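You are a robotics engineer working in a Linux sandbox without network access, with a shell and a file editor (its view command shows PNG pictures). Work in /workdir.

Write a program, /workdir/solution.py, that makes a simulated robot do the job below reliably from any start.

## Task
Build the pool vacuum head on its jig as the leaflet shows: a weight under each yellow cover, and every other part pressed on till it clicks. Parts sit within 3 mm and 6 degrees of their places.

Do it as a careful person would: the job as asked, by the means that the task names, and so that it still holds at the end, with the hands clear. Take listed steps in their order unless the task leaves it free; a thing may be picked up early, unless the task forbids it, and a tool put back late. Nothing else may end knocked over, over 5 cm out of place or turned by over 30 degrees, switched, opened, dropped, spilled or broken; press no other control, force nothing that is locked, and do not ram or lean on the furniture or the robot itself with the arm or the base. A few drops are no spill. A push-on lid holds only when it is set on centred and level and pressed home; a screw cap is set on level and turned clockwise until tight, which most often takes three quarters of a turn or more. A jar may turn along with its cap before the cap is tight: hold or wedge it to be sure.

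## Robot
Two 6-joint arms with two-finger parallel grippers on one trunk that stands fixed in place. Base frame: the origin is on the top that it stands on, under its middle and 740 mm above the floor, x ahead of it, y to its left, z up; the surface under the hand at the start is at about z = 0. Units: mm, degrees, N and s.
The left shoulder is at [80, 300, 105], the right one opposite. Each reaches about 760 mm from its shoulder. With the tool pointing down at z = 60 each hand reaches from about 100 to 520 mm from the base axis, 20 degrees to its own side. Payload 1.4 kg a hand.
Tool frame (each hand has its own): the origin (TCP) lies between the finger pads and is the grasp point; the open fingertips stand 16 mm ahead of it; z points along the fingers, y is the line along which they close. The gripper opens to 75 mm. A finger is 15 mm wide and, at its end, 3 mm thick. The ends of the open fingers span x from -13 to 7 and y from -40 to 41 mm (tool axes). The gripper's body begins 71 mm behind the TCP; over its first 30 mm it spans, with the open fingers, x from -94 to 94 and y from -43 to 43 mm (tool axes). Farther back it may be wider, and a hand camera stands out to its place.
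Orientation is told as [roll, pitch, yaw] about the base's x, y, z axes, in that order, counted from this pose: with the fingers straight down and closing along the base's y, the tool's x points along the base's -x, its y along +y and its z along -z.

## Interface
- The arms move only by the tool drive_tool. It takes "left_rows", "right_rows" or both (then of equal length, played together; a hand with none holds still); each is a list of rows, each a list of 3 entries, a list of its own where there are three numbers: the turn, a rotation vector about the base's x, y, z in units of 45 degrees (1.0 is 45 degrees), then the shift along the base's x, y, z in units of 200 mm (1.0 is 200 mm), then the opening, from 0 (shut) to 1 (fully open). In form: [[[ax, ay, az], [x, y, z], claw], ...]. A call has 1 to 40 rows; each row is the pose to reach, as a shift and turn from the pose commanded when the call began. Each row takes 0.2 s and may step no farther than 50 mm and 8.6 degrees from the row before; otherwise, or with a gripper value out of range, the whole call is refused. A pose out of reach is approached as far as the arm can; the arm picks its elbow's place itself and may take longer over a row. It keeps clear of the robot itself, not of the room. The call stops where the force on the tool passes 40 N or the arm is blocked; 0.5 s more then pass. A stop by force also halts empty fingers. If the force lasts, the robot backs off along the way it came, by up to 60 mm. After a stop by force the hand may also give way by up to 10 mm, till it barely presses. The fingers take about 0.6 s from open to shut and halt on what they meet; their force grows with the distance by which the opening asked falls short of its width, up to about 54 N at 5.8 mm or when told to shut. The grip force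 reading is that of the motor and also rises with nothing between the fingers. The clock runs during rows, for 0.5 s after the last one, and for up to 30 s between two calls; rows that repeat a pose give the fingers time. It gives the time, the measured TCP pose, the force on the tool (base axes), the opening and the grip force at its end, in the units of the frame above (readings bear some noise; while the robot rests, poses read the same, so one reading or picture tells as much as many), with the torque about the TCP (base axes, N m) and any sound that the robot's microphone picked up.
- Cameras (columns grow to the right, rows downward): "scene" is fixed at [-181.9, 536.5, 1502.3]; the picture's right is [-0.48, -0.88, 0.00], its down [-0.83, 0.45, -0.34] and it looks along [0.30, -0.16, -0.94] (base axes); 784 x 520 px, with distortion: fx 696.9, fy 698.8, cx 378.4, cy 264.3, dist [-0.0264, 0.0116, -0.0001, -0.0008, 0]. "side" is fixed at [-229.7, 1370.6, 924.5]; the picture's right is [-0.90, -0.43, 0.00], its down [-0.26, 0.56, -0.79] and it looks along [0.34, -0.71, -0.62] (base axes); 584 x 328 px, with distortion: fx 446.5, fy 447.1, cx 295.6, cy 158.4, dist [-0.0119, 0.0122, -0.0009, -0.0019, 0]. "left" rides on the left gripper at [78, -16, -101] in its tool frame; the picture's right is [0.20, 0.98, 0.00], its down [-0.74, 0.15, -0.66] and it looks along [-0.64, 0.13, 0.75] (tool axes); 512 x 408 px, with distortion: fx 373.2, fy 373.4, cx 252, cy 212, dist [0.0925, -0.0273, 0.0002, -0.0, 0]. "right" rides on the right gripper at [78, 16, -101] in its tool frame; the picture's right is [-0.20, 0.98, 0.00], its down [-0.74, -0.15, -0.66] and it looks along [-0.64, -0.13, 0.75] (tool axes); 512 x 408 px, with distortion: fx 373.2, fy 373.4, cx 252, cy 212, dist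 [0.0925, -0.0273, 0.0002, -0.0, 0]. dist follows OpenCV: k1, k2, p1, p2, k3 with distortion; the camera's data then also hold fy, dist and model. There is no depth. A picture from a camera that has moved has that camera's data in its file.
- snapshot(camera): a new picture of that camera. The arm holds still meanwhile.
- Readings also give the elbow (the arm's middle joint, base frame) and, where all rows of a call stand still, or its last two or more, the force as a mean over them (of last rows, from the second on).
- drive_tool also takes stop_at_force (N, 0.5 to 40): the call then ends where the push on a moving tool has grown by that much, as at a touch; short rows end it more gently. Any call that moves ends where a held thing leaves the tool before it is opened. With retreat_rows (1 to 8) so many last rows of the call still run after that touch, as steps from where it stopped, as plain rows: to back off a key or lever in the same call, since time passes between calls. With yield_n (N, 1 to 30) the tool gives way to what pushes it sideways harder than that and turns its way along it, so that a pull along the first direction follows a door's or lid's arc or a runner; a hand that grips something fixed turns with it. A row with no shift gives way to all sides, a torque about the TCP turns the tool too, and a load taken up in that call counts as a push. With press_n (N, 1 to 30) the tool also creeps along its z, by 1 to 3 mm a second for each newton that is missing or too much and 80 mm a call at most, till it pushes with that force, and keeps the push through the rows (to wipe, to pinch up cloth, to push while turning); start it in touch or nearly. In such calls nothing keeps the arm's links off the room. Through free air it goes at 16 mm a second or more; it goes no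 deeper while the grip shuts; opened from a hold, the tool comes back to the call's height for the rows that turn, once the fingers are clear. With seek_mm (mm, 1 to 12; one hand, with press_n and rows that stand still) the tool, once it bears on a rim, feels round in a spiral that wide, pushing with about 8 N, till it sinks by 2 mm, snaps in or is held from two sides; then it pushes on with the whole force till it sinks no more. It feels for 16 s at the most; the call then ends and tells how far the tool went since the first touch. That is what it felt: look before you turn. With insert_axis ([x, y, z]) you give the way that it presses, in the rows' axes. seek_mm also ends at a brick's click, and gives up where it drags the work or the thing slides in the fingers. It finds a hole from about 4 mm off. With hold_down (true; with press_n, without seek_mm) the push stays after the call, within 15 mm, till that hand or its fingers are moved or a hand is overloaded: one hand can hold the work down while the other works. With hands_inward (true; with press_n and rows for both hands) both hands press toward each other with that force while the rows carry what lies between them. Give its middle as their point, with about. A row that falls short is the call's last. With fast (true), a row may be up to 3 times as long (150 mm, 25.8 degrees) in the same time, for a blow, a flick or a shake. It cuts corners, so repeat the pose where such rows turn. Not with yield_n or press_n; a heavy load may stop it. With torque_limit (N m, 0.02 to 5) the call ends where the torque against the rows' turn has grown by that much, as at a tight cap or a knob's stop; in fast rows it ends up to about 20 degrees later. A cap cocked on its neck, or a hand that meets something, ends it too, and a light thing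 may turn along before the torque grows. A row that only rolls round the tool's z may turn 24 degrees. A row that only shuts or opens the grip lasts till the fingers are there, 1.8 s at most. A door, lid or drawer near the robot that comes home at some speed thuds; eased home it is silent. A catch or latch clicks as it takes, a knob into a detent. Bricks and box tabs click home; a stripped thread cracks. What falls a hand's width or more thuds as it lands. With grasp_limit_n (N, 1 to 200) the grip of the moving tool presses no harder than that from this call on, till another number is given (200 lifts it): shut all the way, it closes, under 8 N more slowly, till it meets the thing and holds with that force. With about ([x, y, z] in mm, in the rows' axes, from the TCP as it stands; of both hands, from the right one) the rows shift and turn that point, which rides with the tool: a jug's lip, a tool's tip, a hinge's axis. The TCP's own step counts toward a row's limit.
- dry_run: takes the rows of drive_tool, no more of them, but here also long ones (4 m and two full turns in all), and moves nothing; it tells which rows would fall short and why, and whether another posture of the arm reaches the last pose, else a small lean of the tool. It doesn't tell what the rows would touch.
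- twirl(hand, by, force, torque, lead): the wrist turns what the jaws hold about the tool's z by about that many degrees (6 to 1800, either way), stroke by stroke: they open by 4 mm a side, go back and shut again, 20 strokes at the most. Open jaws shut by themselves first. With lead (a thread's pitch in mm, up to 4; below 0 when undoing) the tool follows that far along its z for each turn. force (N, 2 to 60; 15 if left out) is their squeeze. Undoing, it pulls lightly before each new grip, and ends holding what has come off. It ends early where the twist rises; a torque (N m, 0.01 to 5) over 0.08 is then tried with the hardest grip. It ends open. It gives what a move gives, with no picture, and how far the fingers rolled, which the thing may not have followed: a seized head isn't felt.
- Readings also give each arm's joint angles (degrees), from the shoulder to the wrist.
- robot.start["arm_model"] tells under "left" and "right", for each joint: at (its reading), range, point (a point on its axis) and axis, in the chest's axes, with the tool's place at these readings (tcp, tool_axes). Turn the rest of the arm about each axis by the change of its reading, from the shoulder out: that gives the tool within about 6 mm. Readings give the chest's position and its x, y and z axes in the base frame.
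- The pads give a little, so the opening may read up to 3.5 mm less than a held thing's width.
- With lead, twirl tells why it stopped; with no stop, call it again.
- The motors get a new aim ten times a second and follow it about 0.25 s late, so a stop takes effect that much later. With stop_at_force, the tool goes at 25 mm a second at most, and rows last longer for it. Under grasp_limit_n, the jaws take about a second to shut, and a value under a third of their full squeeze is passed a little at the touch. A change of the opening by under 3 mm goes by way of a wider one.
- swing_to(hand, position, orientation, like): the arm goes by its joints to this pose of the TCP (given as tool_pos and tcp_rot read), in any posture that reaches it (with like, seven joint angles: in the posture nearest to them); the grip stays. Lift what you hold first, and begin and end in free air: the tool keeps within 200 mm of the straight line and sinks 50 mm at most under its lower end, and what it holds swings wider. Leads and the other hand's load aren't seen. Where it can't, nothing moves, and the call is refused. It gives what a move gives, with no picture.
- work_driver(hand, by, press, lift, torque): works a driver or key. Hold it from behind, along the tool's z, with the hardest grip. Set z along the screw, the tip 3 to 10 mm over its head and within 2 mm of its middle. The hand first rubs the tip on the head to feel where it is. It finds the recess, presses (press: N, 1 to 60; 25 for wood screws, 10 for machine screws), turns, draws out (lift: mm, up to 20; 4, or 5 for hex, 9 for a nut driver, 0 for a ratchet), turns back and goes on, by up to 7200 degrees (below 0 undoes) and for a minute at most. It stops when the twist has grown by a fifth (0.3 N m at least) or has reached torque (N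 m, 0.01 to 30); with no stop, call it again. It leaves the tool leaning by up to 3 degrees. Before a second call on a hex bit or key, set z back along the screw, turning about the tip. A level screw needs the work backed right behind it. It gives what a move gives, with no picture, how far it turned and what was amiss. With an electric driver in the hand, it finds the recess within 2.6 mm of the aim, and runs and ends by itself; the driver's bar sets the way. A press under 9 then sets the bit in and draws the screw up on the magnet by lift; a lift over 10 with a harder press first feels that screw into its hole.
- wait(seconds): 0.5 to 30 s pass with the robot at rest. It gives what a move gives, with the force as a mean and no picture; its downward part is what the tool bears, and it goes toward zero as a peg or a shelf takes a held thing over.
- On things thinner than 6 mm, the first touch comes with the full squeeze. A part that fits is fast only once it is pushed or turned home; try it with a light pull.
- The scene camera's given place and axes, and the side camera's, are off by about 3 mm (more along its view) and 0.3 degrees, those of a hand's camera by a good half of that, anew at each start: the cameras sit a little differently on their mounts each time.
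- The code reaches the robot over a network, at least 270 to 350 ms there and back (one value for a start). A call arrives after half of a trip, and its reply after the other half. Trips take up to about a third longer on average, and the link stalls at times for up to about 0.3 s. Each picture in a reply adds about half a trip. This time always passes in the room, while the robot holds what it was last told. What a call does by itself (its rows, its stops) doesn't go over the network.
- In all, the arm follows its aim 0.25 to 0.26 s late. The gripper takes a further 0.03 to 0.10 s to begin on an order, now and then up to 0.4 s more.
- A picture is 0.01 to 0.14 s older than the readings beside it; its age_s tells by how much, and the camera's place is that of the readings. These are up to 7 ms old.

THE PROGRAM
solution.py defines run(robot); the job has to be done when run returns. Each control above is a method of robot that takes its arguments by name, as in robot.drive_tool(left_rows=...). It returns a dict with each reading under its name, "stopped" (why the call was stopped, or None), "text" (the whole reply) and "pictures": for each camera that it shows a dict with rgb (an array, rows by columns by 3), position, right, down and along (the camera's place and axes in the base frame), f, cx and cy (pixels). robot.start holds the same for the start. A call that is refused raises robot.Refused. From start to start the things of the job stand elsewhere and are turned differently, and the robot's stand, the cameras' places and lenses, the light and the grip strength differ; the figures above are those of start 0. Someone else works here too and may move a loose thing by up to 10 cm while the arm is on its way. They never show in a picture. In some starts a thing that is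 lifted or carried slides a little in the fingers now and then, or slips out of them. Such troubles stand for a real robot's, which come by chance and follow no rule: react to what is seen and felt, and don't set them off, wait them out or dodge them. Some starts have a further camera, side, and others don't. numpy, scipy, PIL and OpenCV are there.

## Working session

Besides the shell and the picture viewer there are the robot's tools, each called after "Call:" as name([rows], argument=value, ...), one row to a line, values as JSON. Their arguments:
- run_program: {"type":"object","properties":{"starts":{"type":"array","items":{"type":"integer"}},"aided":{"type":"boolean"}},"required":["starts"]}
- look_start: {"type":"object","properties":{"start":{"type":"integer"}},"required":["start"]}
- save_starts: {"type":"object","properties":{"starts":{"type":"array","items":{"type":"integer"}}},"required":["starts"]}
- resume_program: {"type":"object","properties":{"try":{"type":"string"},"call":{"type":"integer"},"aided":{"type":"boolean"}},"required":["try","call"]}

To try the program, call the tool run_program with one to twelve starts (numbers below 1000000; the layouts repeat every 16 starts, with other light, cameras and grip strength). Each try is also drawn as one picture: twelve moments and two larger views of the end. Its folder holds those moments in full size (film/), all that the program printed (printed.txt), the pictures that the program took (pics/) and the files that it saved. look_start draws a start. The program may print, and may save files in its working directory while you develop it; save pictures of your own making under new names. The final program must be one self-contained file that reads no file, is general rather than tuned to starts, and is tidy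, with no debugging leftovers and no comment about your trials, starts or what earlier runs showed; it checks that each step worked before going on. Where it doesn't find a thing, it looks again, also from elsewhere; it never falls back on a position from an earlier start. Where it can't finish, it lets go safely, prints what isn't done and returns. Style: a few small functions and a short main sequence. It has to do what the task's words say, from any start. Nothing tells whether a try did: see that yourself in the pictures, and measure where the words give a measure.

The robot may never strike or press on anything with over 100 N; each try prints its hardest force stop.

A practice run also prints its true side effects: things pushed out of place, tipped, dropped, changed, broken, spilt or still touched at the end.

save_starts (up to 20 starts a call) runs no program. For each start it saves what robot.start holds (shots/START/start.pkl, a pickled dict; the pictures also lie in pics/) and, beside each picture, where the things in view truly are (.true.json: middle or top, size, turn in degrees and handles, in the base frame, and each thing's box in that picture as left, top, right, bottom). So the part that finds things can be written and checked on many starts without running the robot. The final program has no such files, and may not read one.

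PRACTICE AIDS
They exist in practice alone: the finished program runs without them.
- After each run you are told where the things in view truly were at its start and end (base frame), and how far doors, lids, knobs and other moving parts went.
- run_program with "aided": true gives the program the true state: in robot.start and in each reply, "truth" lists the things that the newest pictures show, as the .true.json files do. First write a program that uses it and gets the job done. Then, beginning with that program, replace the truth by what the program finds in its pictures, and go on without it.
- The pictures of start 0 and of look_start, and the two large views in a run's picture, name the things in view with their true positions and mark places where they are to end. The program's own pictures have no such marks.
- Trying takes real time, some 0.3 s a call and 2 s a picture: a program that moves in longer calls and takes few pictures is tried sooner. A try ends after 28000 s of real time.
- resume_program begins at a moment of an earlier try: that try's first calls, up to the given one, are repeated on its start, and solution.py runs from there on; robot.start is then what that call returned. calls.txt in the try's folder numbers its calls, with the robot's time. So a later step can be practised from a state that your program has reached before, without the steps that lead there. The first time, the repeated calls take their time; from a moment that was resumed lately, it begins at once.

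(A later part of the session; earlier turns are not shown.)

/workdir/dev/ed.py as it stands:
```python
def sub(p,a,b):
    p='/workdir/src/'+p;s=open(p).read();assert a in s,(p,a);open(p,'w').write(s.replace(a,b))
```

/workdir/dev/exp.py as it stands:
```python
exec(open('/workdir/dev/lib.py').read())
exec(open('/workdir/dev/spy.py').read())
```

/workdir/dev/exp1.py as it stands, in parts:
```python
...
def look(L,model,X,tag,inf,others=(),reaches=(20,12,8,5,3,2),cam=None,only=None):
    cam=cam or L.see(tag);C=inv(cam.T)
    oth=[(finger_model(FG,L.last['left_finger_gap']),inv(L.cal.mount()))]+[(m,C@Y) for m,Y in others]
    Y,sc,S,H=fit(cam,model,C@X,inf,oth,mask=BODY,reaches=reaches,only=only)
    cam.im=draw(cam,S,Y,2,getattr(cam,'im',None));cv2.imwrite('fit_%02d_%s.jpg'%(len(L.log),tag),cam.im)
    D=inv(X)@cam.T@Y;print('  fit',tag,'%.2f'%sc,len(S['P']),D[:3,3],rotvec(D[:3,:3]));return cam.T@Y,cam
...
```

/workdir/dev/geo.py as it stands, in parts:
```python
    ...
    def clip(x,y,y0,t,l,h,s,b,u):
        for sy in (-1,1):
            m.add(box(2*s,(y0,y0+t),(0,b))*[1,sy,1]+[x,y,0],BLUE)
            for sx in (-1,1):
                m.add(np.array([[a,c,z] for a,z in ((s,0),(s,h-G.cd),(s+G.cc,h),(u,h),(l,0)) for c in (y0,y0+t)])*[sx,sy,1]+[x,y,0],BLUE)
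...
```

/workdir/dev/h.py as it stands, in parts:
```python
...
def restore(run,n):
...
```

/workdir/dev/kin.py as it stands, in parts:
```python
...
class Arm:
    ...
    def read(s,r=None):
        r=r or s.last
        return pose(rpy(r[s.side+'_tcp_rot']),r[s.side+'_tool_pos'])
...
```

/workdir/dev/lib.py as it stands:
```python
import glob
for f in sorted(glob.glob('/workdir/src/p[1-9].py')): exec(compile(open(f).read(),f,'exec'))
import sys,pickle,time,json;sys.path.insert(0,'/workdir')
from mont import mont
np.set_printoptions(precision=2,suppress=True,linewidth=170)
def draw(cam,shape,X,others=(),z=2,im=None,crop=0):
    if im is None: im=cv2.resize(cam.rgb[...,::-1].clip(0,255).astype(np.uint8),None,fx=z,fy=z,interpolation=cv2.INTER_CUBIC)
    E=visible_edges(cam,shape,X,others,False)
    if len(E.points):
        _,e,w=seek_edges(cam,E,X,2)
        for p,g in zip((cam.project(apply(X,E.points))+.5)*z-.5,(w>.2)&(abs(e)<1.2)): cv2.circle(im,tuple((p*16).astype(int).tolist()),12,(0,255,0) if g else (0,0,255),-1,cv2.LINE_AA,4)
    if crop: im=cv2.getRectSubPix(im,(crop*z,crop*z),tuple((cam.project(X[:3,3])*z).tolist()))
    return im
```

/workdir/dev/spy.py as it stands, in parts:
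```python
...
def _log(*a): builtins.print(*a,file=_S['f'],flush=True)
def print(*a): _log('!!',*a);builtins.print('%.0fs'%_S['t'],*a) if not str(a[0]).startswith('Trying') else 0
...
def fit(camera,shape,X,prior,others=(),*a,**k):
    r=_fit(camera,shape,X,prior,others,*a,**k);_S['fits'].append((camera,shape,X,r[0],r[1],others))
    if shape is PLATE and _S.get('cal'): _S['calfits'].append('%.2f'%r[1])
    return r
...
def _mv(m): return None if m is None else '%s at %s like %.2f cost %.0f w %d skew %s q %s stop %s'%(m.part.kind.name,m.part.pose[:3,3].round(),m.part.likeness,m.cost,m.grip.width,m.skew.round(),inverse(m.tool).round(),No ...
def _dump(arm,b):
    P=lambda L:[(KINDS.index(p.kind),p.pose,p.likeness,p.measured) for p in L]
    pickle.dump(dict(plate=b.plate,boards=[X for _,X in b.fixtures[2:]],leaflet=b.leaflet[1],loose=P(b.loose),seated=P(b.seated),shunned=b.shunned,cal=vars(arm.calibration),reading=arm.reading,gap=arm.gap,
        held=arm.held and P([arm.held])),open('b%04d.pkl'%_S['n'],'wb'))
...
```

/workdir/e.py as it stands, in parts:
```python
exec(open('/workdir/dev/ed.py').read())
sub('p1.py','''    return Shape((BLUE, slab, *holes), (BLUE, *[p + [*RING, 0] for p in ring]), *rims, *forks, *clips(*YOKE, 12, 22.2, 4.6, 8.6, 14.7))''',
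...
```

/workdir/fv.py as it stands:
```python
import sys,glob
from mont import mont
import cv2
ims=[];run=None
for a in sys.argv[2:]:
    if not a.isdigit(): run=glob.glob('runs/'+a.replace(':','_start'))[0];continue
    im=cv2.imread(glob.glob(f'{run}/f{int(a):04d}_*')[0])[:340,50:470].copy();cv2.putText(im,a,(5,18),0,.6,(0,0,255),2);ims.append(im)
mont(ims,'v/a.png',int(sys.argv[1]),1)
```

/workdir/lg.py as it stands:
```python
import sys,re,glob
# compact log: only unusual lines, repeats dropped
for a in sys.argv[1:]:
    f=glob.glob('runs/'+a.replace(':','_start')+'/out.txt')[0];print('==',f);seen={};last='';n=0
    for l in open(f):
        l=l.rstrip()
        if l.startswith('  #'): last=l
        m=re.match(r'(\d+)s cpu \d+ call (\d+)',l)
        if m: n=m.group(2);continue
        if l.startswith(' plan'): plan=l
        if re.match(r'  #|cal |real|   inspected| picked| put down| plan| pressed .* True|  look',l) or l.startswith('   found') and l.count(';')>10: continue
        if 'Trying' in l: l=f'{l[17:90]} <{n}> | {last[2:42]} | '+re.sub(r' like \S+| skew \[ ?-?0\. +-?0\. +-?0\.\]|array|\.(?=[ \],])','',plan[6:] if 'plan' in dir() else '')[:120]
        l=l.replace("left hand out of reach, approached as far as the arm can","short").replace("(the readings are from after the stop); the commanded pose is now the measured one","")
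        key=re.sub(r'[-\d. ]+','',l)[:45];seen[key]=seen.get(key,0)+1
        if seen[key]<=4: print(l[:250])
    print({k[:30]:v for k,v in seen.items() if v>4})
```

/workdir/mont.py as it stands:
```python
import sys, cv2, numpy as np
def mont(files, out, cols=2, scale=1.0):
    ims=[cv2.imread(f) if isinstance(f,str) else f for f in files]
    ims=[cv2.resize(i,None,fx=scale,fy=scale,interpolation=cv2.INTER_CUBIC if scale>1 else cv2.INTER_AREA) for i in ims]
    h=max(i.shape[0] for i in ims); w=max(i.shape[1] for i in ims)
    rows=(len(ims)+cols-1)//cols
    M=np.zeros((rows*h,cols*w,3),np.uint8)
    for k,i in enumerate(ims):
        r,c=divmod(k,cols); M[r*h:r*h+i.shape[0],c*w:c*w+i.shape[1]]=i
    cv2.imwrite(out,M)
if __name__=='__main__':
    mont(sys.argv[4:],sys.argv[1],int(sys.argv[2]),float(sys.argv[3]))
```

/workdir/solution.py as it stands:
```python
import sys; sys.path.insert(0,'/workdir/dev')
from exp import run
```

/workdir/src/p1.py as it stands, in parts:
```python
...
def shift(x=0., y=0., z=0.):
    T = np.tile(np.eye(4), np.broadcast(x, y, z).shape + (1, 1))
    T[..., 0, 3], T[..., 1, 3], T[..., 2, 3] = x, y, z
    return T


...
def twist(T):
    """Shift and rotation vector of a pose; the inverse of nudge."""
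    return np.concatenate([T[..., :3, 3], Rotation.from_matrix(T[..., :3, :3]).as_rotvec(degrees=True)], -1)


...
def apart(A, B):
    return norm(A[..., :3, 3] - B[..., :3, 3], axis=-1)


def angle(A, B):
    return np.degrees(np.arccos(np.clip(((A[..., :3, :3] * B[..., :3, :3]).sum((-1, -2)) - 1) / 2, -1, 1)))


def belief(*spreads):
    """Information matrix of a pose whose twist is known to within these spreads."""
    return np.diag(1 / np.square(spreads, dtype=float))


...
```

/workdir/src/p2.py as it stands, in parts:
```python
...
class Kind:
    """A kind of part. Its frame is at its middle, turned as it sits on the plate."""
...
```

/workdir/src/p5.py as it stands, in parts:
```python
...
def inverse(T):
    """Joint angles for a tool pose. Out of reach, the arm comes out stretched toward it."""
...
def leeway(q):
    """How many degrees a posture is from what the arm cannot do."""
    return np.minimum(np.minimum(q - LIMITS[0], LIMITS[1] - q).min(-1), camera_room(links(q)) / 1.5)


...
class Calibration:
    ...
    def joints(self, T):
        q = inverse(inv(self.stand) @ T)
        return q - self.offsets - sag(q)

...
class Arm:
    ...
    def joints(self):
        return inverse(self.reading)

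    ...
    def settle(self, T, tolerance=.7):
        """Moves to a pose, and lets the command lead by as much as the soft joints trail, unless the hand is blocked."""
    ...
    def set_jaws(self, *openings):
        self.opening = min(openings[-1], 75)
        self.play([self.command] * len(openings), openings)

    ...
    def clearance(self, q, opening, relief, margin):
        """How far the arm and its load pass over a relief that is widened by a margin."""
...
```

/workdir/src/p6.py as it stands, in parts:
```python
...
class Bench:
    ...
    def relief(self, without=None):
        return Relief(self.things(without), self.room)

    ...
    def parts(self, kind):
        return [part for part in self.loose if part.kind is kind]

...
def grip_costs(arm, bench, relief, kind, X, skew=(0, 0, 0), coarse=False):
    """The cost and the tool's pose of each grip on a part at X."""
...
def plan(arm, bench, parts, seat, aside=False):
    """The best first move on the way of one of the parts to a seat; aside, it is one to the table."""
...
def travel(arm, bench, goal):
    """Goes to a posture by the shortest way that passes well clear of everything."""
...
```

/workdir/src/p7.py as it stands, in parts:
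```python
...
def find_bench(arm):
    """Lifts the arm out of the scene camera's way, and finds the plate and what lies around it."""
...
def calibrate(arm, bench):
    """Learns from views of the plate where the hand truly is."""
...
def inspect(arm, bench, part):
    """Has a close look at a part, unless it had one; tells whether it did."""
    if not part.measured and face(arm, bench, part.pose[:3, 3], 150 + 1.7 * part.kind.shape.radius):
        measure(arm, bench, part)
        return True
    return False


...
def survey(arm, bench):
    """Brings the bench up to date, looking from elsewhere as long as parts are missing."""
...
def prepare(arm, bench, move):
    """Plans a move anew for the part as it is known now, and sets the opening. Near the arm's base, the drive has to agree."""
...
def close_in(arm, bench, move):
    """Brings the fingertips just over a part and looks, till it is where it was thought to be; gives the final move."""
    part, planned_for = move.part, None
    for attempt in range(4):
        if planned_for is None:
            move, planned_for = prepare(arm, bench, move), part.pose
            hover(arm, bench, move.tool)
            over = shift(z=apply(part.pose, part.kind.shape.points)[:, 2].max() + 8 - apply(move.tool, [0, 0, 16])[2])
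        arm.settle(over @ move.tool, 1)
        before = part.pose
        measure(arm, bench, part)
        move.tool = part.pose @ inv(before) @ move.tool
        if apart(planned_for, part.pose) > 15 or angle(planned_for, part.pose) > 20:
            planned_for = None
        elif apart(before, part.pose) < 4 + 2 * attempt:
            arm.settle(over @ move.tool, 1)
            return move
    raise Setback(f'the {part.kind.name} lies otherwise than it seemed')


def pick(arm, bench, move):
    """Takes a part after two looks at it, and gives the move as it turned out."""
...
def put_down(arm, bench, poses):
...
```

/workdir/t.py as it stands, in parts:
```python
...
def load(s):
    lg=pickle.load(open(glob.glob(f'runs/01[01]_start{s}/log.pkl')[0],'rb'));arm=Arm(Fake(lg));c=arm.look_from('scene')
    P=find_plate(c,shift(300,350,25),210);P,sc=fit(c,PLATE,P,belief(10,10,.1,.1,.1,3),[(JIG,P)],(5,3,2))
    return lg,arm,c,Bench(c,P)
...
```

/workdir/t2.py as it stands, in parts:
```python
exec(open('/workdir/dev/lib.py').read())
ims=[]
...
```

```bash
cd /workdir; python lg.py 034:3201 034:3217 034:160 034:164 034:167 034:168 034:169 034:171 034:172 034:174
```

```text
== runs/034_start3201/out.txt
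   found whe [635 648  19] 0.91;
the fingers missed the wheel. <663> | #669 m_whe 0.65/5 [-0.5  3.2 -0.2] [-0.7 | wheel at [616 711  17] cost 57 w 30 skew [ 0 -0  8] q [-38  65  42  21  87  13] stop (([191, 625,  19]), ([0, 0, 1]))
   found whe [677 658  15] 0.94;
no way to take a wheel to its seat. <680> | #682 m_whe 0.92/4 [-4.2 -1.3 -1.9] [  0. | wheel at [673 657  13] cost inf w 14 q [-18  84  17 109 145  29] stop None
no way to take a wheel to its seat. <685> | #687 m_whe 0.92/4 [ 1.   0.9 -1.6] [ 0.1 | wheel at [673 657  12] cost inf w 14 q [-19  84  17 109 144  30] stop None
no way to take a wheel to its seat. <690> | #692 m_whe 0.93/4 [-0.5  0.3  0.8] [  3. | wheel at [673 657  13] cost inf w 14 q [-18  84  17 108 145  28] stop None
no way to take a wheel to its seat. <695> | #697 m_whe 0.94/4 [ 0.8  0.4 -1.6] [ 0.  | wheel at [673 658  11] cost inf w 14 q [-19  84  17 108 144  29] stop None
!! Not fitted: 1 x wheel, 1 x hose cuff, 1 x handle.
{'nowaytotakeawheeltoitsseat<>|#': 29}
== runs/034_start3217/out.txt
   found whe [644 647  19] 0.93;
the fingers missed the wheel. <656> | #659 m_whe 0.60/5 [ 0.6  3.1 -1.1] [-0.9 | wheel at [627 707  18] cost 55 w 30 skew [ 0 -0 16] q [-39  65  45  14  81  13] stop (([208, 617,  19]), ([0, 0, 1]))
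   found whe [634 740  15] 0.95;
no way to take a wheel to its seat. <668> | #670 m_whe 0.91/4 [ 0.8 -1.2 -2.4] [-2.6 | wheel at [635 739  12] cost inf w 14 q [-26  82  17  33 128 -54] stop None
no way to take a wheel to its seat. <673> | #675 m_whe 0.90/4 [-0.2  0.5 -0.5] [0.2  | wheel at [635 739  12] cost inf w 14 q [-26  82  17  32 127 -55] stop None
no way to take a wheel to its seat. <678> | #680 m_whe 0.90/4 [0.3 0.  0. ] [ 0.7  7 | wheel at [635 739  12] cost inf w 14 q [-26  82  17  31 126 -55] stop None
no way to take a wheel to its seat. <683> | #685 m_whe 0.89/4 [ 0.2  0.1 -0.2] [ 1.2 | wheel at [636 739  12] cost inf w 14 q [-26  82  17  30 126 -55] stop None
!! Not fitted: 1 x wheel, 1 x hose cuff, 1 x handle.
{'nowaytotakeawheeltoitsseat<>|#': 29}
== runs/034_start160/out.txt
!! The vacuum head is built.
{}
== runs/034_start164/out.txt
  dry 55 18 every row is in reach
  dry 59 5 every row is in reach
  dry 92 18 left hand would fall short: row 12 (row 12: joint 4 at its end (1 is at the shoulder); short by 47.0 mm and 277.0 degrees; another posture of the arm reaches the last pos
  dry 96 5 every row is in reach
!! The vacuum head is built.
{}
== runs/034_start167/out.txt
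  dry 198 18 left hand would fall short: row 14 (row 14: joint 4 at its end (1 is at the shoulder); short by 54.0 mm and 313.0 degrees; another posture of the arm reaches the last pos
  dry 202 5 every row is in reach
the fingers do not get down beside the cover. <290> | #303 m_cov 0.97/5 [-1.  -0.2  2. ] [ 0.9 | cover at [469 -62   9] cost 32 w 70 q [42 52 54 49 92  3] stop None
   found cov [469 -63  21] 0.93;
no way to take a cover to its seat. <311> | #314 m_cov 0.77/4 [ 1.9  0.9 -0.1] [0.   | cover at [471 -62  21] cost inf w 42 q [ 49  95  17 158 127  90] stop None
no way to take a cover to its seat. <318> | #321 m_cov 0.76/4 [ 0.3 -0.1  0.6] [-0.1 | cover at [471 -62  22] cost inf w 42 q [ 49  95  17 158 127  90] stop None
no way to take a cover to its seat. <325> | #328 m_cov 0.79/4 [ 0.2  0.3 -0.3] [ 0.1 | cover at [471 -62  21] cost inf w 42 q [ 49  95  17 158 127  90] stop None
no way to take a cover to its seat. <332> | #335 m_cov 0.79/4 [-0.1 -0.1 -0.1] [-0.2 | cover at [471 -62  21] cost inf w 42 q [ 49  95  17 158 127  90] stop None
!! Not fitted: 1 x cover, 8 x wheel, 1 x hose cuff, 1 x handle.
{'nowaytotakeacovertoitsseat<>|#': 29}
== runs/034_start168/out.txt
   not seated weight [   0. -136.    7.]
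the weight does not sit in its seat. <23> | #51 check 0.82/1 [-0.8 -1.1  2.2] [-0.6  | weight at [133 -35   7] cost 1 w 28 q [78 29 92 59 90 -4] stop None
 pressed weight False [ 2.9 -1.6  4. ] lead [ 2.5 -0.8  0.9] lags 0.2 0.3 -0.3 0.6 1.6 2.8 W
 pressed weight False [ 1.6 -0.6  3.2] lead [ 1.6 -0.4  0.3] lags 0.6 0.4 0.0 0.6 1.8 2.9 W
   not seated weight [  0. -74.   7.]
the weight does not sit in its seat. <113> | #147 check 0.85/1 [0.2 1.  0.3] [0.1 1.9 | weight at [191  34   7] cost 1 w 28 q [ 57  15 112  53  90  56] stop None
the weight slipped out. <184> | #190 m_wei 0.63/5 [-0.6  1.  -1.2] [1.8  | weight at [381 -98   7] cost 6 w 28 q [51 55 46 64 93 11] stop None
   found wei [270 425  35] 0.58;
the cover cannot be taken as it lies. <276> | #281 m_cov 0.56/9 [-26.  -35.1  14. ] [  | cover at [426 296   9] cost 8 w 42 q [  1  15 111  34  93   8] stop None
   found cov [416 249   9] 0.98;
!! The vacuum head is built.
{}
== runs/034_start169/out.txt
the wheel cannot be taken as it lies. <337> | #339 m_whe 0.81/4 [32.7 -9.7 -6.9] [-66. | wheel at [ 95 573  22] cost 1 w 14 q [-84  11 110  58  89   6] stop None
the wheel cannot be taken as it lies. <586> | #591 m_whe 0.68/5 [ 2.5  0.5 -0.1] [-0.3 | wheel at [287 840  19] cost 20 w 14 q [ -51   68   35   67  132 -111] stop None
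  call 671 {} F [9.7, 0.0, 27.1] at [210.4, 302.0, 58.3]
  call 672 {} F [9.3, 0.2, 29.1] at [210.2, 301.5, 57.7]
 pressed wheel False [-1.5 -0.6 -2.5] lead [-2.6 -1.1 -1.6] lags 0.2 0.1 1.0 0.6 -0.1 -0.5 0.3 -0.6 -0.3 -0.2 -0.2 -0.6 -0.3 -1.1 -0.4 -0.5 -0.6 -0.2 -1.0 -0.1 0.7 2.0 3.3 W 4.3 5.0 6.2 7.1
  call 698 {'heard': 'pop'} F [4.5, -1.2, 7.3] at [211.9, 302.3, 60.2]
the wheel does not sit in its seat. <624> | #677 seat (0.83 0.84) 0.83/2 [-0.1 -0.   | wheel at [276  26  17] cost 4 w 14 q [51 25 93 59 91  6] stop None
  dry 706 6 every row is in reach
  dry 709 5 every row is in reach
the fingers missed the wheel. <705> | #715 m_whe 0.68/5 [-0.  -0.5  0.1] [-0.2 | wheel at [205 301  34] cost 22 w 14 q [  0  12 117  77  90   0] stop None
   found whe [200 299  44] 0.78;
  dry 727 6 every row is in reach
  dry 730 5 every row is in reach
  call 738 {'heard': 'snap'} F [-3.3, 0.1, -0.3] at [206.3, 301.6, 66.7]
  call 739 {'heard': 'pop'} F [2.6, 1.2, 0.4] at [206.7, 301.6, 110.9]
!! The vacuum head is built.
{}
== runs/034_start171/out.txt
  dry 110 16 every row is in reach
  dry 114 5 every row is in reach
the cover is not where it was seen. <257> | #262 m_cov 0.08/9 [-14.8 -32.5  12.9] [9 | cover at [422 218   9] cost 3 w 42 q [12 25 97 48 91  8] stop None
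   found cov [420 161   9] 0.95;
 pressed cover False [-0.5 -0.4  2.8] lead [ 0.2 -0.8 -1.1] lags 0.0 0.5 0.6 -0.5 0.0 1.1 2.5 3.6 W 4.8 6.1 7.3
the wheel cannot be taken as it lies. <670> | #673 m_whe 0.82/4 [32.6 11.7 -4.1] [-34. | wheel at [289  36  19] cost 2 w 14 q [49 20 98 54 90  4] stop None
!! The vacuum head is built.
{}
== runs/034_start172/out.txt
 pressed cover False [ 2.1 -0.2  2.2] lead [1.  1.8 0.3] lags 0.7 -0.3 -0.5 -0.2 -0.2 1.2 2.3 3.5 W 4.9 6.1 7.1
!! The vacuum head is built.
{}
== runs/034_start174/out.txt
  dry 24 8 every row is in reach
  dry 27 5 every row is in reach
!! The vacuum head is built.
{}
```

```bash
cd /workdir; awk '/call 27[0-9]|call 28[0-9]|call 290/,/call 318/' runs/034_start167/out.txt | cut -c1-210 | head -40; echo; grep -n "plan cover\|picked cover" runs/034_start167/out.txt | head -12| cut -c1-200; grep -h "picked cover" runs/0[23]*/out.txt | grep "w 70" | cut -c1-150; python fv.py 4 034:167 $(ls runs/034_start167 | grep -E "^f0(29|30|31).*jpg" | cut -c2-5 | sed 's/^0*//')
```

```text
498s cpu 52 call 290 survey [0, 0, 0, 0, 0] seated 7
 plan cover at [469. -62.   9.] like 0.83 cost 32 w 70 skew [-0. -0.  0.] q [42. 52. 54. 49. 92.  3.] stop None
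  #293 m_cov 0.63/4 [0.3 0.9 1.2] [-2.9 -3.5  4.9]
   inspected cover [469. -61.  10.] q [ 42.  24.  90.  32.  90. 109.]
  #297 m_cov 0.61/5 [ 1.2 -2.9 -3.4] [-1.7  1.2  1.7]
  #301 m_cov 0.85/5 [ 6.8 -4.1  3.8] [ 1.5 -0.   0.4]
  #303 m_cov 0.97/5 [-1.  -0.2  2. ] [ 0.9  0.1 -0.1]
 picked None gap 65.2
!! Trying again: the fingers do not get down beside the cover.
   found cov [469 -63  21] 0.93;
538s cpu 56 call 311 survey [0, 0, 0, 0, 0] seated 7
 plan cover at [469. -63.  21.] like 0.93 cost inf w 42 skew [-0. -0.  0.] q [ 50.  95.  17. 158. 131.  90.] stop None
  #314 m_cov 0.77/4 [ 1.9  0.9 -0.1] [0.  0.3 6.4]
   inspected cover [471. -62.  21.] q [ 43.  23.  88.  34.  90. 109.]
 plan cover at [471. -62.  21.] like 0.93 cost inf w 42 skew [-0. -0.  0.] q [ 49.  95.  17. 158. 127.  90.] stop None
!! Trying again: no way to take a cover to its seat.
581s cpu 76 call 318 survey [0, 0, 0, 0, 0] seated 7

49: plan cover at [ 84. 136.   9.] like 0.94 cost 1 w 42 skew [ 0. -0.  0.] q [ 75. -10. 138.  52.  90.  26.] stop None
54: picked cover at [ 84. 136.  10.] like 0.94 cost 1 w 42 skew [ 0. -0.  0.] q [ 75. -11. 138.  52.  90.  25.] stop None gap 41.2
59: plan cover at [423. 281.   9.] like 0.90 cost 5 w 42 skew [0. 0. 0.] q [ 3. 28. 92. 55. 90.  4.] stop None
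62: picked cover at [425. 282.   9.] like 0.90 cost 5 w 42 skew [0. 0. 0.] q [ 3. 23. 99. 47. 91.  4.] stop None gap 41.4
67: plan cover at [424. 202.   9.] like 0.82 cost 3 w 42 skew [ 0. -0.  0.] q [15. 26. 95. 49. 91.  7.] stop None
70: picked cover at [425. 203.   9.] like 0.82 cost 3 w 42 skew [ 0. -0.  0.] q [15. 26. 95. 49. 92. 11.] stop None gap 41.2
75: plan cover at [469. -62.   9.] like 0.83 cost 32 w 70 skew [-0. -0.  0.] q [42. 52. 54. 49. 92.  3.] stop None
85: plan cover at [469. -63.  21.] like 0.93 cost inf w 42 skew [-0. -0.  0.] q [ 50.  95.  17. 158. 131.  90.] stop None
88: plan cover at [471. -62.  21.] like 0.93 cost inf w 42 skew [-0. -0.  0.] q [ 49.  95.  17. 158. 127.  90.] stop None
91: plan cover at [471. -62.  21.] like 0.93 cost inf w 42 skew [-0. -0.  0.] q [ 49.  95.  17. 158. 127.  90.] stop None
94: plan cover at [471. -62.  22.] like 0.93 cost inf w 42 skew [ 0. -0.  0.] q [ 49.  95.  17. 158. 127.  90.] stop None
97: plan cover at [471. -62.  22.] like 0.93 cost inf w 42 skew [ 0. -0.  0.] q [ 49.  95.  17. 158. 127.  90.] stop None
 picked cover at [577. -33.   7.] like 0.90 cost 52 w 70 skew [-0. -0.  0.] q [ 35.  55.  55.  30. 101.  13.] stop (array([316.,  61.,   9.]), array([
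 picked cover at [595. -32.   9.] like 0.83 cost 52 w 70 skew [-0. -0.  0.] q [ 34.  61.  43.  37. 101.  12.] stop (array([316.,  61.,   9.]), array([
 picked cover at [590.  37.   9.] like 0.83 cost 54 w 70 skew [ 0. -0.  0.] q [ 34.  59.  46.  46. 126.  47.] stop (array([316.,  61.,   9.]), array([
 picked cover at [566.  32.   8.] like 0.84 cost 37 w 70 skew [0. 0. 0.] q [ 27.  64.  30.  61.  84. -12.] stop None gap 69.2
 picked cover at [586. -28.   8.] like 0.89 cost 52 w 70 skew [-0. -0.  0.] q [ 34.  57.  50.  34. 100.  12.] stop (array([316.,  61.,   9.]), array([
```

View /workdir/v/a.png

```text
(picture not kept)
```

```bash
cd /workdir; grep -H "w 30" runs/0[23]*/out.txt | grep "picked\|plan" | cut -c1-190; sed -n '/call 65[0-9]\|call 66[0-3] /,/missed/p' runs/034_start3201/out.txt | cut -c1-200 | tail -8;  sed -n '/call 65[0-9]\|call 66[0-3] /,/missed/p' runs/034_start3217/out.txt | cut -c1-200 | head -8
```

```text
runs/027_start49/out.txt: picked wheel at [623. 708.  18.] like 0.65 cost 50 w 30 skew [ 0. -0.  0.] q [-36.  63.  47.  16.  91.   8.] stop (array([294.,   1.,  19.]), array([0., 0., 1.])) g
runs/028_start65/out.txt: plan wheel at [621. 707.  18.] like 0.72 cost 53 w 30 skew [ 0. -0.  0.] q [-40.  62.  50.  12.  80.  16.] stop (array([208., 617.,  19.]), array([0., 0., 1.]))
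runs/028_start65/out.txt: picked wheel at [622. 709.  18.] like 0.72 cost 53 w 30 skew [ 0. -0.  0.] q [-40.  62.  50.  12.  80.  16.] stop (array([208., 617.,  19.]), array([0., 0., 1.])) g
runs/034_start3201/out.txt: plan wheel at [616. 711.  17.] like 0.69 cost 57 w 30 skew [ 0. -0.  8.] q [-38.  65.  42.  21.  87.  13.] stop (array([191., 625.,  19.]), array([0., 0., 1.]))
runs/034_start3217/out.txt: plan wheel at [627. 707.  18.] like 0.75 cost 55 w 30 skew [ 0. -0. 16.] q [-39.  65.  45.  14.  81.  13.] stop (array([208., 617.,  19.]), array([0., 0., 1.]))
1217s cpu 163 call 663 survey [0, 0, 0, 0, 0] seated 15
 plan wheel at [616. 711.  17.] like 0.69 cost 57 w 30 skew [ 0. -0.  8.] q [-38.  65.  42.  21.  87.  13.] stop (array([191., 625.,  19.]), array([0., 0., 1.]))
  #669 m_whe 0.65/5 [-0.5  3.2 -0.2] [-0.7  0.4  1. ]
 picked None gap 0.1
!! Trying again: the fingers missed the wheel.
1220s cpu 174 call 656 survey [0, 0, 0, 0, 0] seated 15
 plan wheel at [627. 707.  18.] like 0.75 cost 55 w 30 skew [ 0. -0. 16.] q [-39.  65.  45.  14.  81.  13.] stop (array([208., 617.,  19.]), array([0., 0., 1.]))
  #659 m_whe 0.60/5 [ 0.6  3.1 -1.1] [-0.9  0.3 -0.4]
 picked None gap 0.4
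!! Trying again: the fingers missed the wheel.
```

```bash
cd /workdir; cat > t61.py <<'EOF'
exec(open('dev/h.py').read())
run='034_start167'
for n in (297,301,303):
    pose,tool,gap,keep=pickle.load(open(f'runs/{run}/f{n:04d}.pkl','rb'))
    X=keep[0][2];print(n,'tool',tool[:3,3],inverse(tool).round(),'part',X[:3,3],'in tool',twist(inv(tool)@X),X[2,:3])
a,b=restore(run,304);print(a.tool[:3,3],a.joints,twist(inv(a.tool)@X),[ (T[:3,3],inverse(T)) for T in b.shunned])
EOF
python t61.py; sed -n '296,312p' runs/034_start167/calls.txt; ls runs/034_start167/film | head -20
```

```text
297 tool [463.63 -51.95  42.94] [30. 71. 17. 88. 69. 87.] part [470.59 -63.55   6.87] in tool [ -7.36  -9.41  36.63   2.74 161.81   0.61] [-0.04 -0.08  1.  ]
301 tool [470.78 -59.53  40.25] [30. 72. 17. 87. 68. 89.] part [477.36 -67.62  10.64] in tool [ -8.33  -7.39  29.35   1.32 158.73  -1.27] [-0.02 -0.06  1.  ]
303 tool [467.14 -56.87  40.5 ] [30. 72. 17. 88. 69. 89.] part [476.35 -67.77  12.69] in tool [ -6.08 -11.77  28.31   0.44 159.23  -0.62] [-0.01 -0.05  1.  ]
[464.67 -56.57  20.6 ] [33.13 64.19 34.96 73.51 68.64 90.18] [  0.39 -15.44   9.26  -0.35 159.66   1.06] []
296 516.0 s drive_tool
297 516.3 s snapshot
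298 517.7 s drive_tool
299 518.7 s drive_tool
300 519.6 s drive_tool
301 519.9 s snapshot
302 521.2 s drive_tool
303 521.5 s snapshot
304 523.1 s drive_tool
305 524.1 s drive_tool
306 525.3 s drive_tool
307 526.3 s drive_tool
308 527.9 s drive_tool
309 536.6 s drive_tool
310 538.0 s drive_tool
311 538.3 s snapshot
312 558.5 s drive_tool
00_0s.png
01_96s.png
02_181s.png
03_404s.png
04_582s.png
05_706s.png
06_868s.png
07_1120s.png
08_1329s.png
09_1496s.png
10_1619s.png
11_1744s.png
```

```bash
cd /workdir; cat > t62.py <<'EOF'
exec(open('dev/h.py').read())
rim=[(t,side,yaw) for t in range(38, 58, 3) for side in (-1, 1) for yaw in (30, 36, 42, 48)]
G=[g for g in WHEEL.grips if g.width==30]
K=Kind('w',WHEEL.shape,[],WHEEL.twins,[],G,24)
for run,n in (('034_start3201',663),('034_start3217',656),('028_start65',718)):
    a,b=restore(run,n);part=min(b.parts(WHEEL),key=lambda p:apart(p.pose,shift(625,711)));rel=b.relief(part)
    print(run,part.pose[:3,3].round(),'axle',np.degrees(np.arctan2(*part.pose[1::-1,1])).round(),part.pose[2,1].round(2),part.measured)
    f=sorted(x for x in glob.glob(f'runs/{run}/f*m_whe.jpg') if int(x.split('/f')[-1][:4])>n)[0]
    pose,tool,gap,keep=pickle.load(open(f[:-10]+'.pkl','rb'));X=keep[0][2];print('   ',f,X[:3,3],np.degrees(np.arctan2(*X[1::-1,1])).round(),X[2,1].round(2),'axle in tool',(inv(tool)@X)[:3,1],'at',(inv(tool)@X)[:3,3],gap)
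    for yaw in (0,8,-8,16):
        c,T=grip_costs(a,b,rel,K,part.pose,(0,0,yaw))
        for g in np.argsort(c)[:3]:
            if c[g]<np.inf: q=a.calibration.joints(T[g]);print('  skew',yaw,'cost %.1f'%(c[g]+abs(yaw)/2),rim[g],q.round(),'clear',a.clearance(q,50,rel,0).round(1),'axle in tool',(inv(T[g])@part.pose)[:3,1],(inv(T[g])@part.pose)[:3,3])
EOF
python t62.py; python fv.py 4 034:3201 669 034:3217 659 028:65 726 732
```

```text
034_start3201 [616. 711.  17.] axle -108.0 0.06 True
    runs/034_start3201/f0669_m_whe.jpg [615.3  714.59  17.22] -107.0 0.07 axle in tool [ 0.56 -0.49 -0.66] at [13.05  2.9  41.7 ] 58.4
  skew 0 cost 30.1 (44, -1, 30) [-40.  69.  35.  24.  79.  18.] clear -1.7 axle in tool [ 0.62 -0.5  -0.6 ] [-6.26 -4.38 17.04]
  skew 0 cost 79.6 (56, -1, 30) [-35.  68.  35.  24.  94.   7.] clear -4.7 axle in tool [ 0.48 -0.5  -0.72] [-4.86 -4.38 18.21]
  skew 0 cost 80.2 (41, -1, 30) [-41.  67.  41.  17.  74.  22.] clear -5.5 axle in tool [ 0.65 -0.5  -0.57] [-6.57 -4.38 16.71]
  skew 8 cost 28.9 (47, -1, 36) [-38.  69.  33.  26.  88.  15.] clear 0.1 axle in tool [ 0.58 -0.47 -0.66] [-5.41 -4.61 17.09]
  skew 8 cost 31.0 (44, -1, 36) [-38.  70.  32.  27.  85.  17.] clear 0.6 axle in tool [ 0.61 -0.47 -0.64] [-5.7  -4.59 16.84]
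  skew 8 cost 84.0 (41, -1, 30) [-39.  67.  40.  20.  84.  25.] clear -3.7 axle in tool [ 0.66 -0.39 -0.65] [-5.86 -5.46 16.55]
  skew 16 cost 32.4 (53, -1, 48) [-37.  67.  38.  21.  90.   8.] clear 0.0 axle in tool [ 0.49 -0.53 -0.69] [-4.61 -3.94 17.45]
  skew 16 cost 32.5 (50, -1, 48) [-37.  67.  39.  21.  87.  10.] clear 1.2 axle in tool [ 0.51 -0.53 -0.67] [-4.89 -3.93 17.24]
  skew 16 cost 32.6 (47, -1, 48) [-38.  67.  40.  20.  85.  11.] clear 1.7 axle in tool [ 0.53 -0.53 -0.66] [-5.16 -3.9  17.03]
034_start3217 [627. 707.  18.] axle -107.0 0.05 True
    runs/034_start3217/f0659_m_whe.jpg [627.94 709.79  16.99] -108.0 0.07 axle in tool [ 0.55 -0.54 -0.64] at [20.16  7.2  37.51] 45.4
  skew 0 cost 27.6 (50, -1, 30) [-37.  70.  31.  27.  90.  13.] clear 0.3 axle in tool [ 0.56 -0.5  -0.66] [-5.59 -4.38 17.66]
  skew 0 cost 78.3 (44, -1, 30) [-40.  65.  45.  14.  78.  21.] clear -5.7 axle in tool [ 0.62 -0.5  -0.6 ] [-6.26 -4.38 17.04]
  skew 0 cost 78.9 (56, -1, 30) [-35.  68.  36.  23.  95.   8.] clear -5.3 axle in tool [ 0.48 -0.5  -0.72] [-4.86 -4.38 18.21]
  skew 8 cost 27.8 (44, -1, 36) [-38.  69.  34.  25.  86.  18.] clear 1.1 axle in tool [ 0.6  -0.47 -0.64] [-5.7  -4.59 16.84]
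  skew 8 cost 29.1 (53, -1, 42) [-37.  67.  37.  22.  89.   8.] clear 1.0 axle in tool [ 0.49 -0.56 -0.67] [-4.89 -3.72 17.66]
  skew 8 cost 30.1 (50, -1, 42) [-37.  68.  37.  22.  86.   9.] clear 3.1 axle in tool [ 0.52 -0.56 -0.65] [-5.2  -3.71 17.43]
  skew 16 cost 26.8 (50, -1, 48) [-37.  66.  40.  19.  89.  11.] clear 0.8 axle in tool [ 0.51 -0.53 -0.67] [-4.89 -3.93 17.24]
  skew 16 cost 26.9 (47, -1, 48) [-38.  66.  41.  18.  86.  12.] clear 0.8 axle in tool [ 0.53 -0.53 -0.66] [-5.17 -3.9  17.03]
  skew 16 cost 27.1 (44, -1, 48) [-38.  66.  42.  18.  84.  14.] clear 0.6 axle in tool [ 0.55 -0.54 -0.64] [-5.44 -3.87 16.81]
028_start65 [621. 707.  18.] axle -108.0 0.06 True
    runs/028_start65/f0726_m_whe.jpg [621.77 709.38  18.07] -107.0 0.08 axle in tool [ 0.58 -0.52 -0.63] at [15.55  5.77 37.52] 38.9
  skew 0 cost 24.3 (53, -1, 30) [-37.  66.  40.  20.  89.  11.] clear 2.4 axle in tool [ 0.52 -0.5  -0.69] [-5.24 -4.38 17.95]
  skew 0 cost 24.6 (47, -1, 30) [-40.  66.  43.  16.  80.  18.] clear -1.4 axle in tool [ 0.59 -0.5  -0.63] [-5.93 -4.38 17.36]
  skew 0 cost 24.9 (56, -1, 30) [-35.  69.  32.  26.  94.   7.] clear 5.1 axle in tool [ 0.48 -0.5  -0.72] [-4.86 -4.38 18.21]
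  skew 8 cost 33.3 (50, -1, 36) [-37.  71.  30.  28.  90.  12.] clear 0.3 axle in tool [ 0.55 -0.47 -0.69] [-5.11 -4.63 17.34]
  skew 8 cost 79.7 (56, -1, 36) [-36.  65.  43.  17.  94.  10.] clear -9.9 axle in tool [ 0.49 -0.47 -0.74] [-4.46 -4.63 17.81]
  skew 8 cost 80.5 (53, -1, 36) [-37.  65.  42.  18.  91.  12.] clear -8.1 axle in tool [ 0.52 -0.47 -0.72] [-4.77 -4.63 17.59]
  skew 16 cost 34.4 (47, -1, 48) [-38.  68.  37.  22.  85.  11.] clear 3.4 axle in tool [ 0.53 -0.53 -0.66] [-5.16 -3.91 17.04]
  skew 16 cost 34.5 (44, -1, 48) [-39.  68.  37.  21.  82.  12.] clear 1.7 axle in tool [ 0.55 -0.54 -0.64] [-5.43 -3.87 16.82]
  skew 16 cost 34.5 (50, -1, 48) [-37.  68.  36.  23.  87.   9.] clear 3.1 axle in tool [ 0.51 -0.53 -0.67] [-4.88 -3.93 17.25]
```

View /workdir/v/a.png

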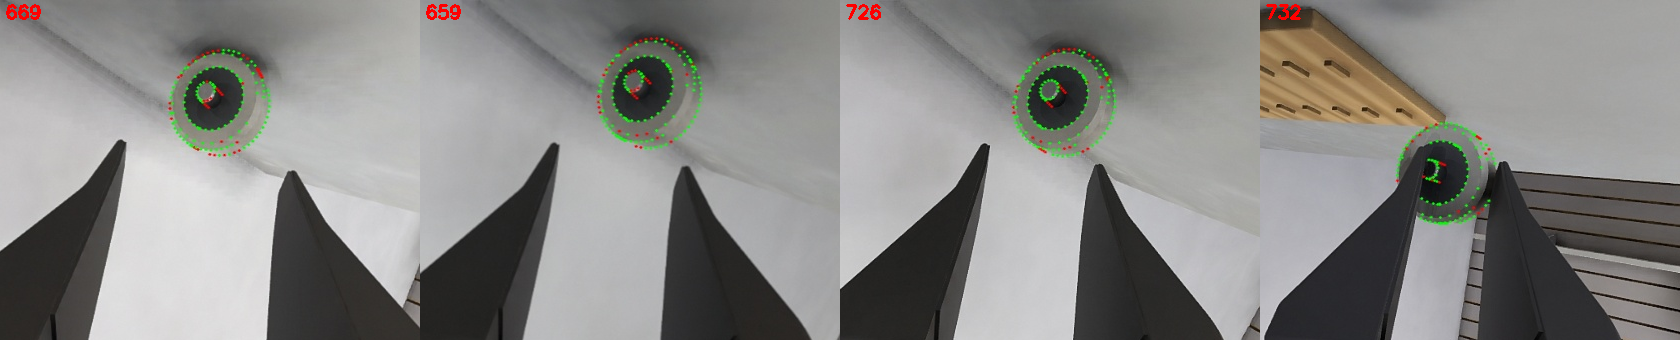

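```bash
cd /workdir; cp -r src src_bak7; python - <<'EOF'
exec(open('/workdir/dev/ed.py').read())
sub('p7.py',"""        if apart(planned_for, part.pose) > 15 or angle(planned_for, part.pose) > 20:
            planned_for = None""","""        out_of_reach = leeway(arm.calibration.joints(move.tool)) < 2
        if out_of_reach or apart(planned_for, part.pose) > 15 or angle(planned_for, part.pose) > 20:
            planned_for = None""")
EOF
cat > dev/exp2.py <<'EOF'
exec(open('/workdir/dev/lib.py').read())
exec(open('/workdir/dev/spy.py').read())
def _shot(arm,tag,X=None):
    c=arm.look();im=c.rgb[...,::-1].clip(0,255).astype(np.uint8).copy()
    if X is not None:
        Y,s=fit(c,WHEEL.shape,X,belief(4,4,4,6,6,6),(),FROM_AFAR)
        _log('   shot',_S['n'],tag,'gap',arm.gap,'wheel in tool',twist(inv(arm.tool)@Y)[:3].round(1),(inv(arm.tool)@Y)[:3,1].round(2),'%.2f'%s,'tool',arm.tool[:3,3].round(1),'q2 %.0f'%arm.joints[2])
    cv2.putText(im,'%d %s gap %.1f'%(_S['n'],tag,arm.gap),(110,85),0,.6,(0,0,255),2);cv2.imwrite('g%04d.jpg'%_S['n'],im)
def _run(robot):
    arm=Arm(robot);bench=find_bench(arm);calibrate(arm,bench);survey(arm,bench)
    h=bench.parts(HANDLE)[0]
    m=pick(arm,bench,plan(arm,bench,[h],bench.plate@shift(*HANDLE.seats[0]),aside=True));put_down(arm,bench,[m.stop])
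    survey(arm,bench)
    for at in (478,477),(641,647):
        part=min(bench.parts(WHEEL),key=lambda p:apart(p.pose,shift(*at)));inspect(arm,bench,part)
        m=pick(arm,bench,plan(arm,bench,[part],bench.plate@shift(*WHEEL.seats[-1]),aside=True));put_down(arm,bench,[m.stop])
    part=min(bench.parts(WHEEL),key=lambda p:apart(p.pose,shift(625,711)))
    for k in range(4):
        part.measured=False;inspect(arm,bench,part);_dump(arm,bench)
        move=plan(arm,bench,[part],bench.plate@shift(*WHEEL.seats[-1]),aside=True)
        move=close_in(arm,bench,prepare(arm,bench,move));_log('final',_mv(move)[:100],'opening',arm.opening,'grip',(inv(move.tool)@part.pose)[:3,3].round(1),(inv(move.tool)@part.pose)[:3,1].round(2))
        _S['lags']=[];_log('miss',arm.settle(move.tool),_S['lags']);_shot(arm,'down',part.pose)
        arm.set_jaws(*np.arange(arm.opening - 4, move.grip.width - 4, -4), 0);_shot(arm,'shut',part.pose)
        if arm.gap<20: return
        arm.set_jaws(arm.gap-1,arm.gap+3,50);_shot(arm,'open',part.pose);arm.move(shift(z=HOVER)@arm.tool);travel(arm,bench,LOOKOUTS[0])
EOF
printf "import sys; sys.path.insert(0,'/workdir/dev')\nfrom exp2 import run\n" > solution.py
```

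```text
(no output)
```

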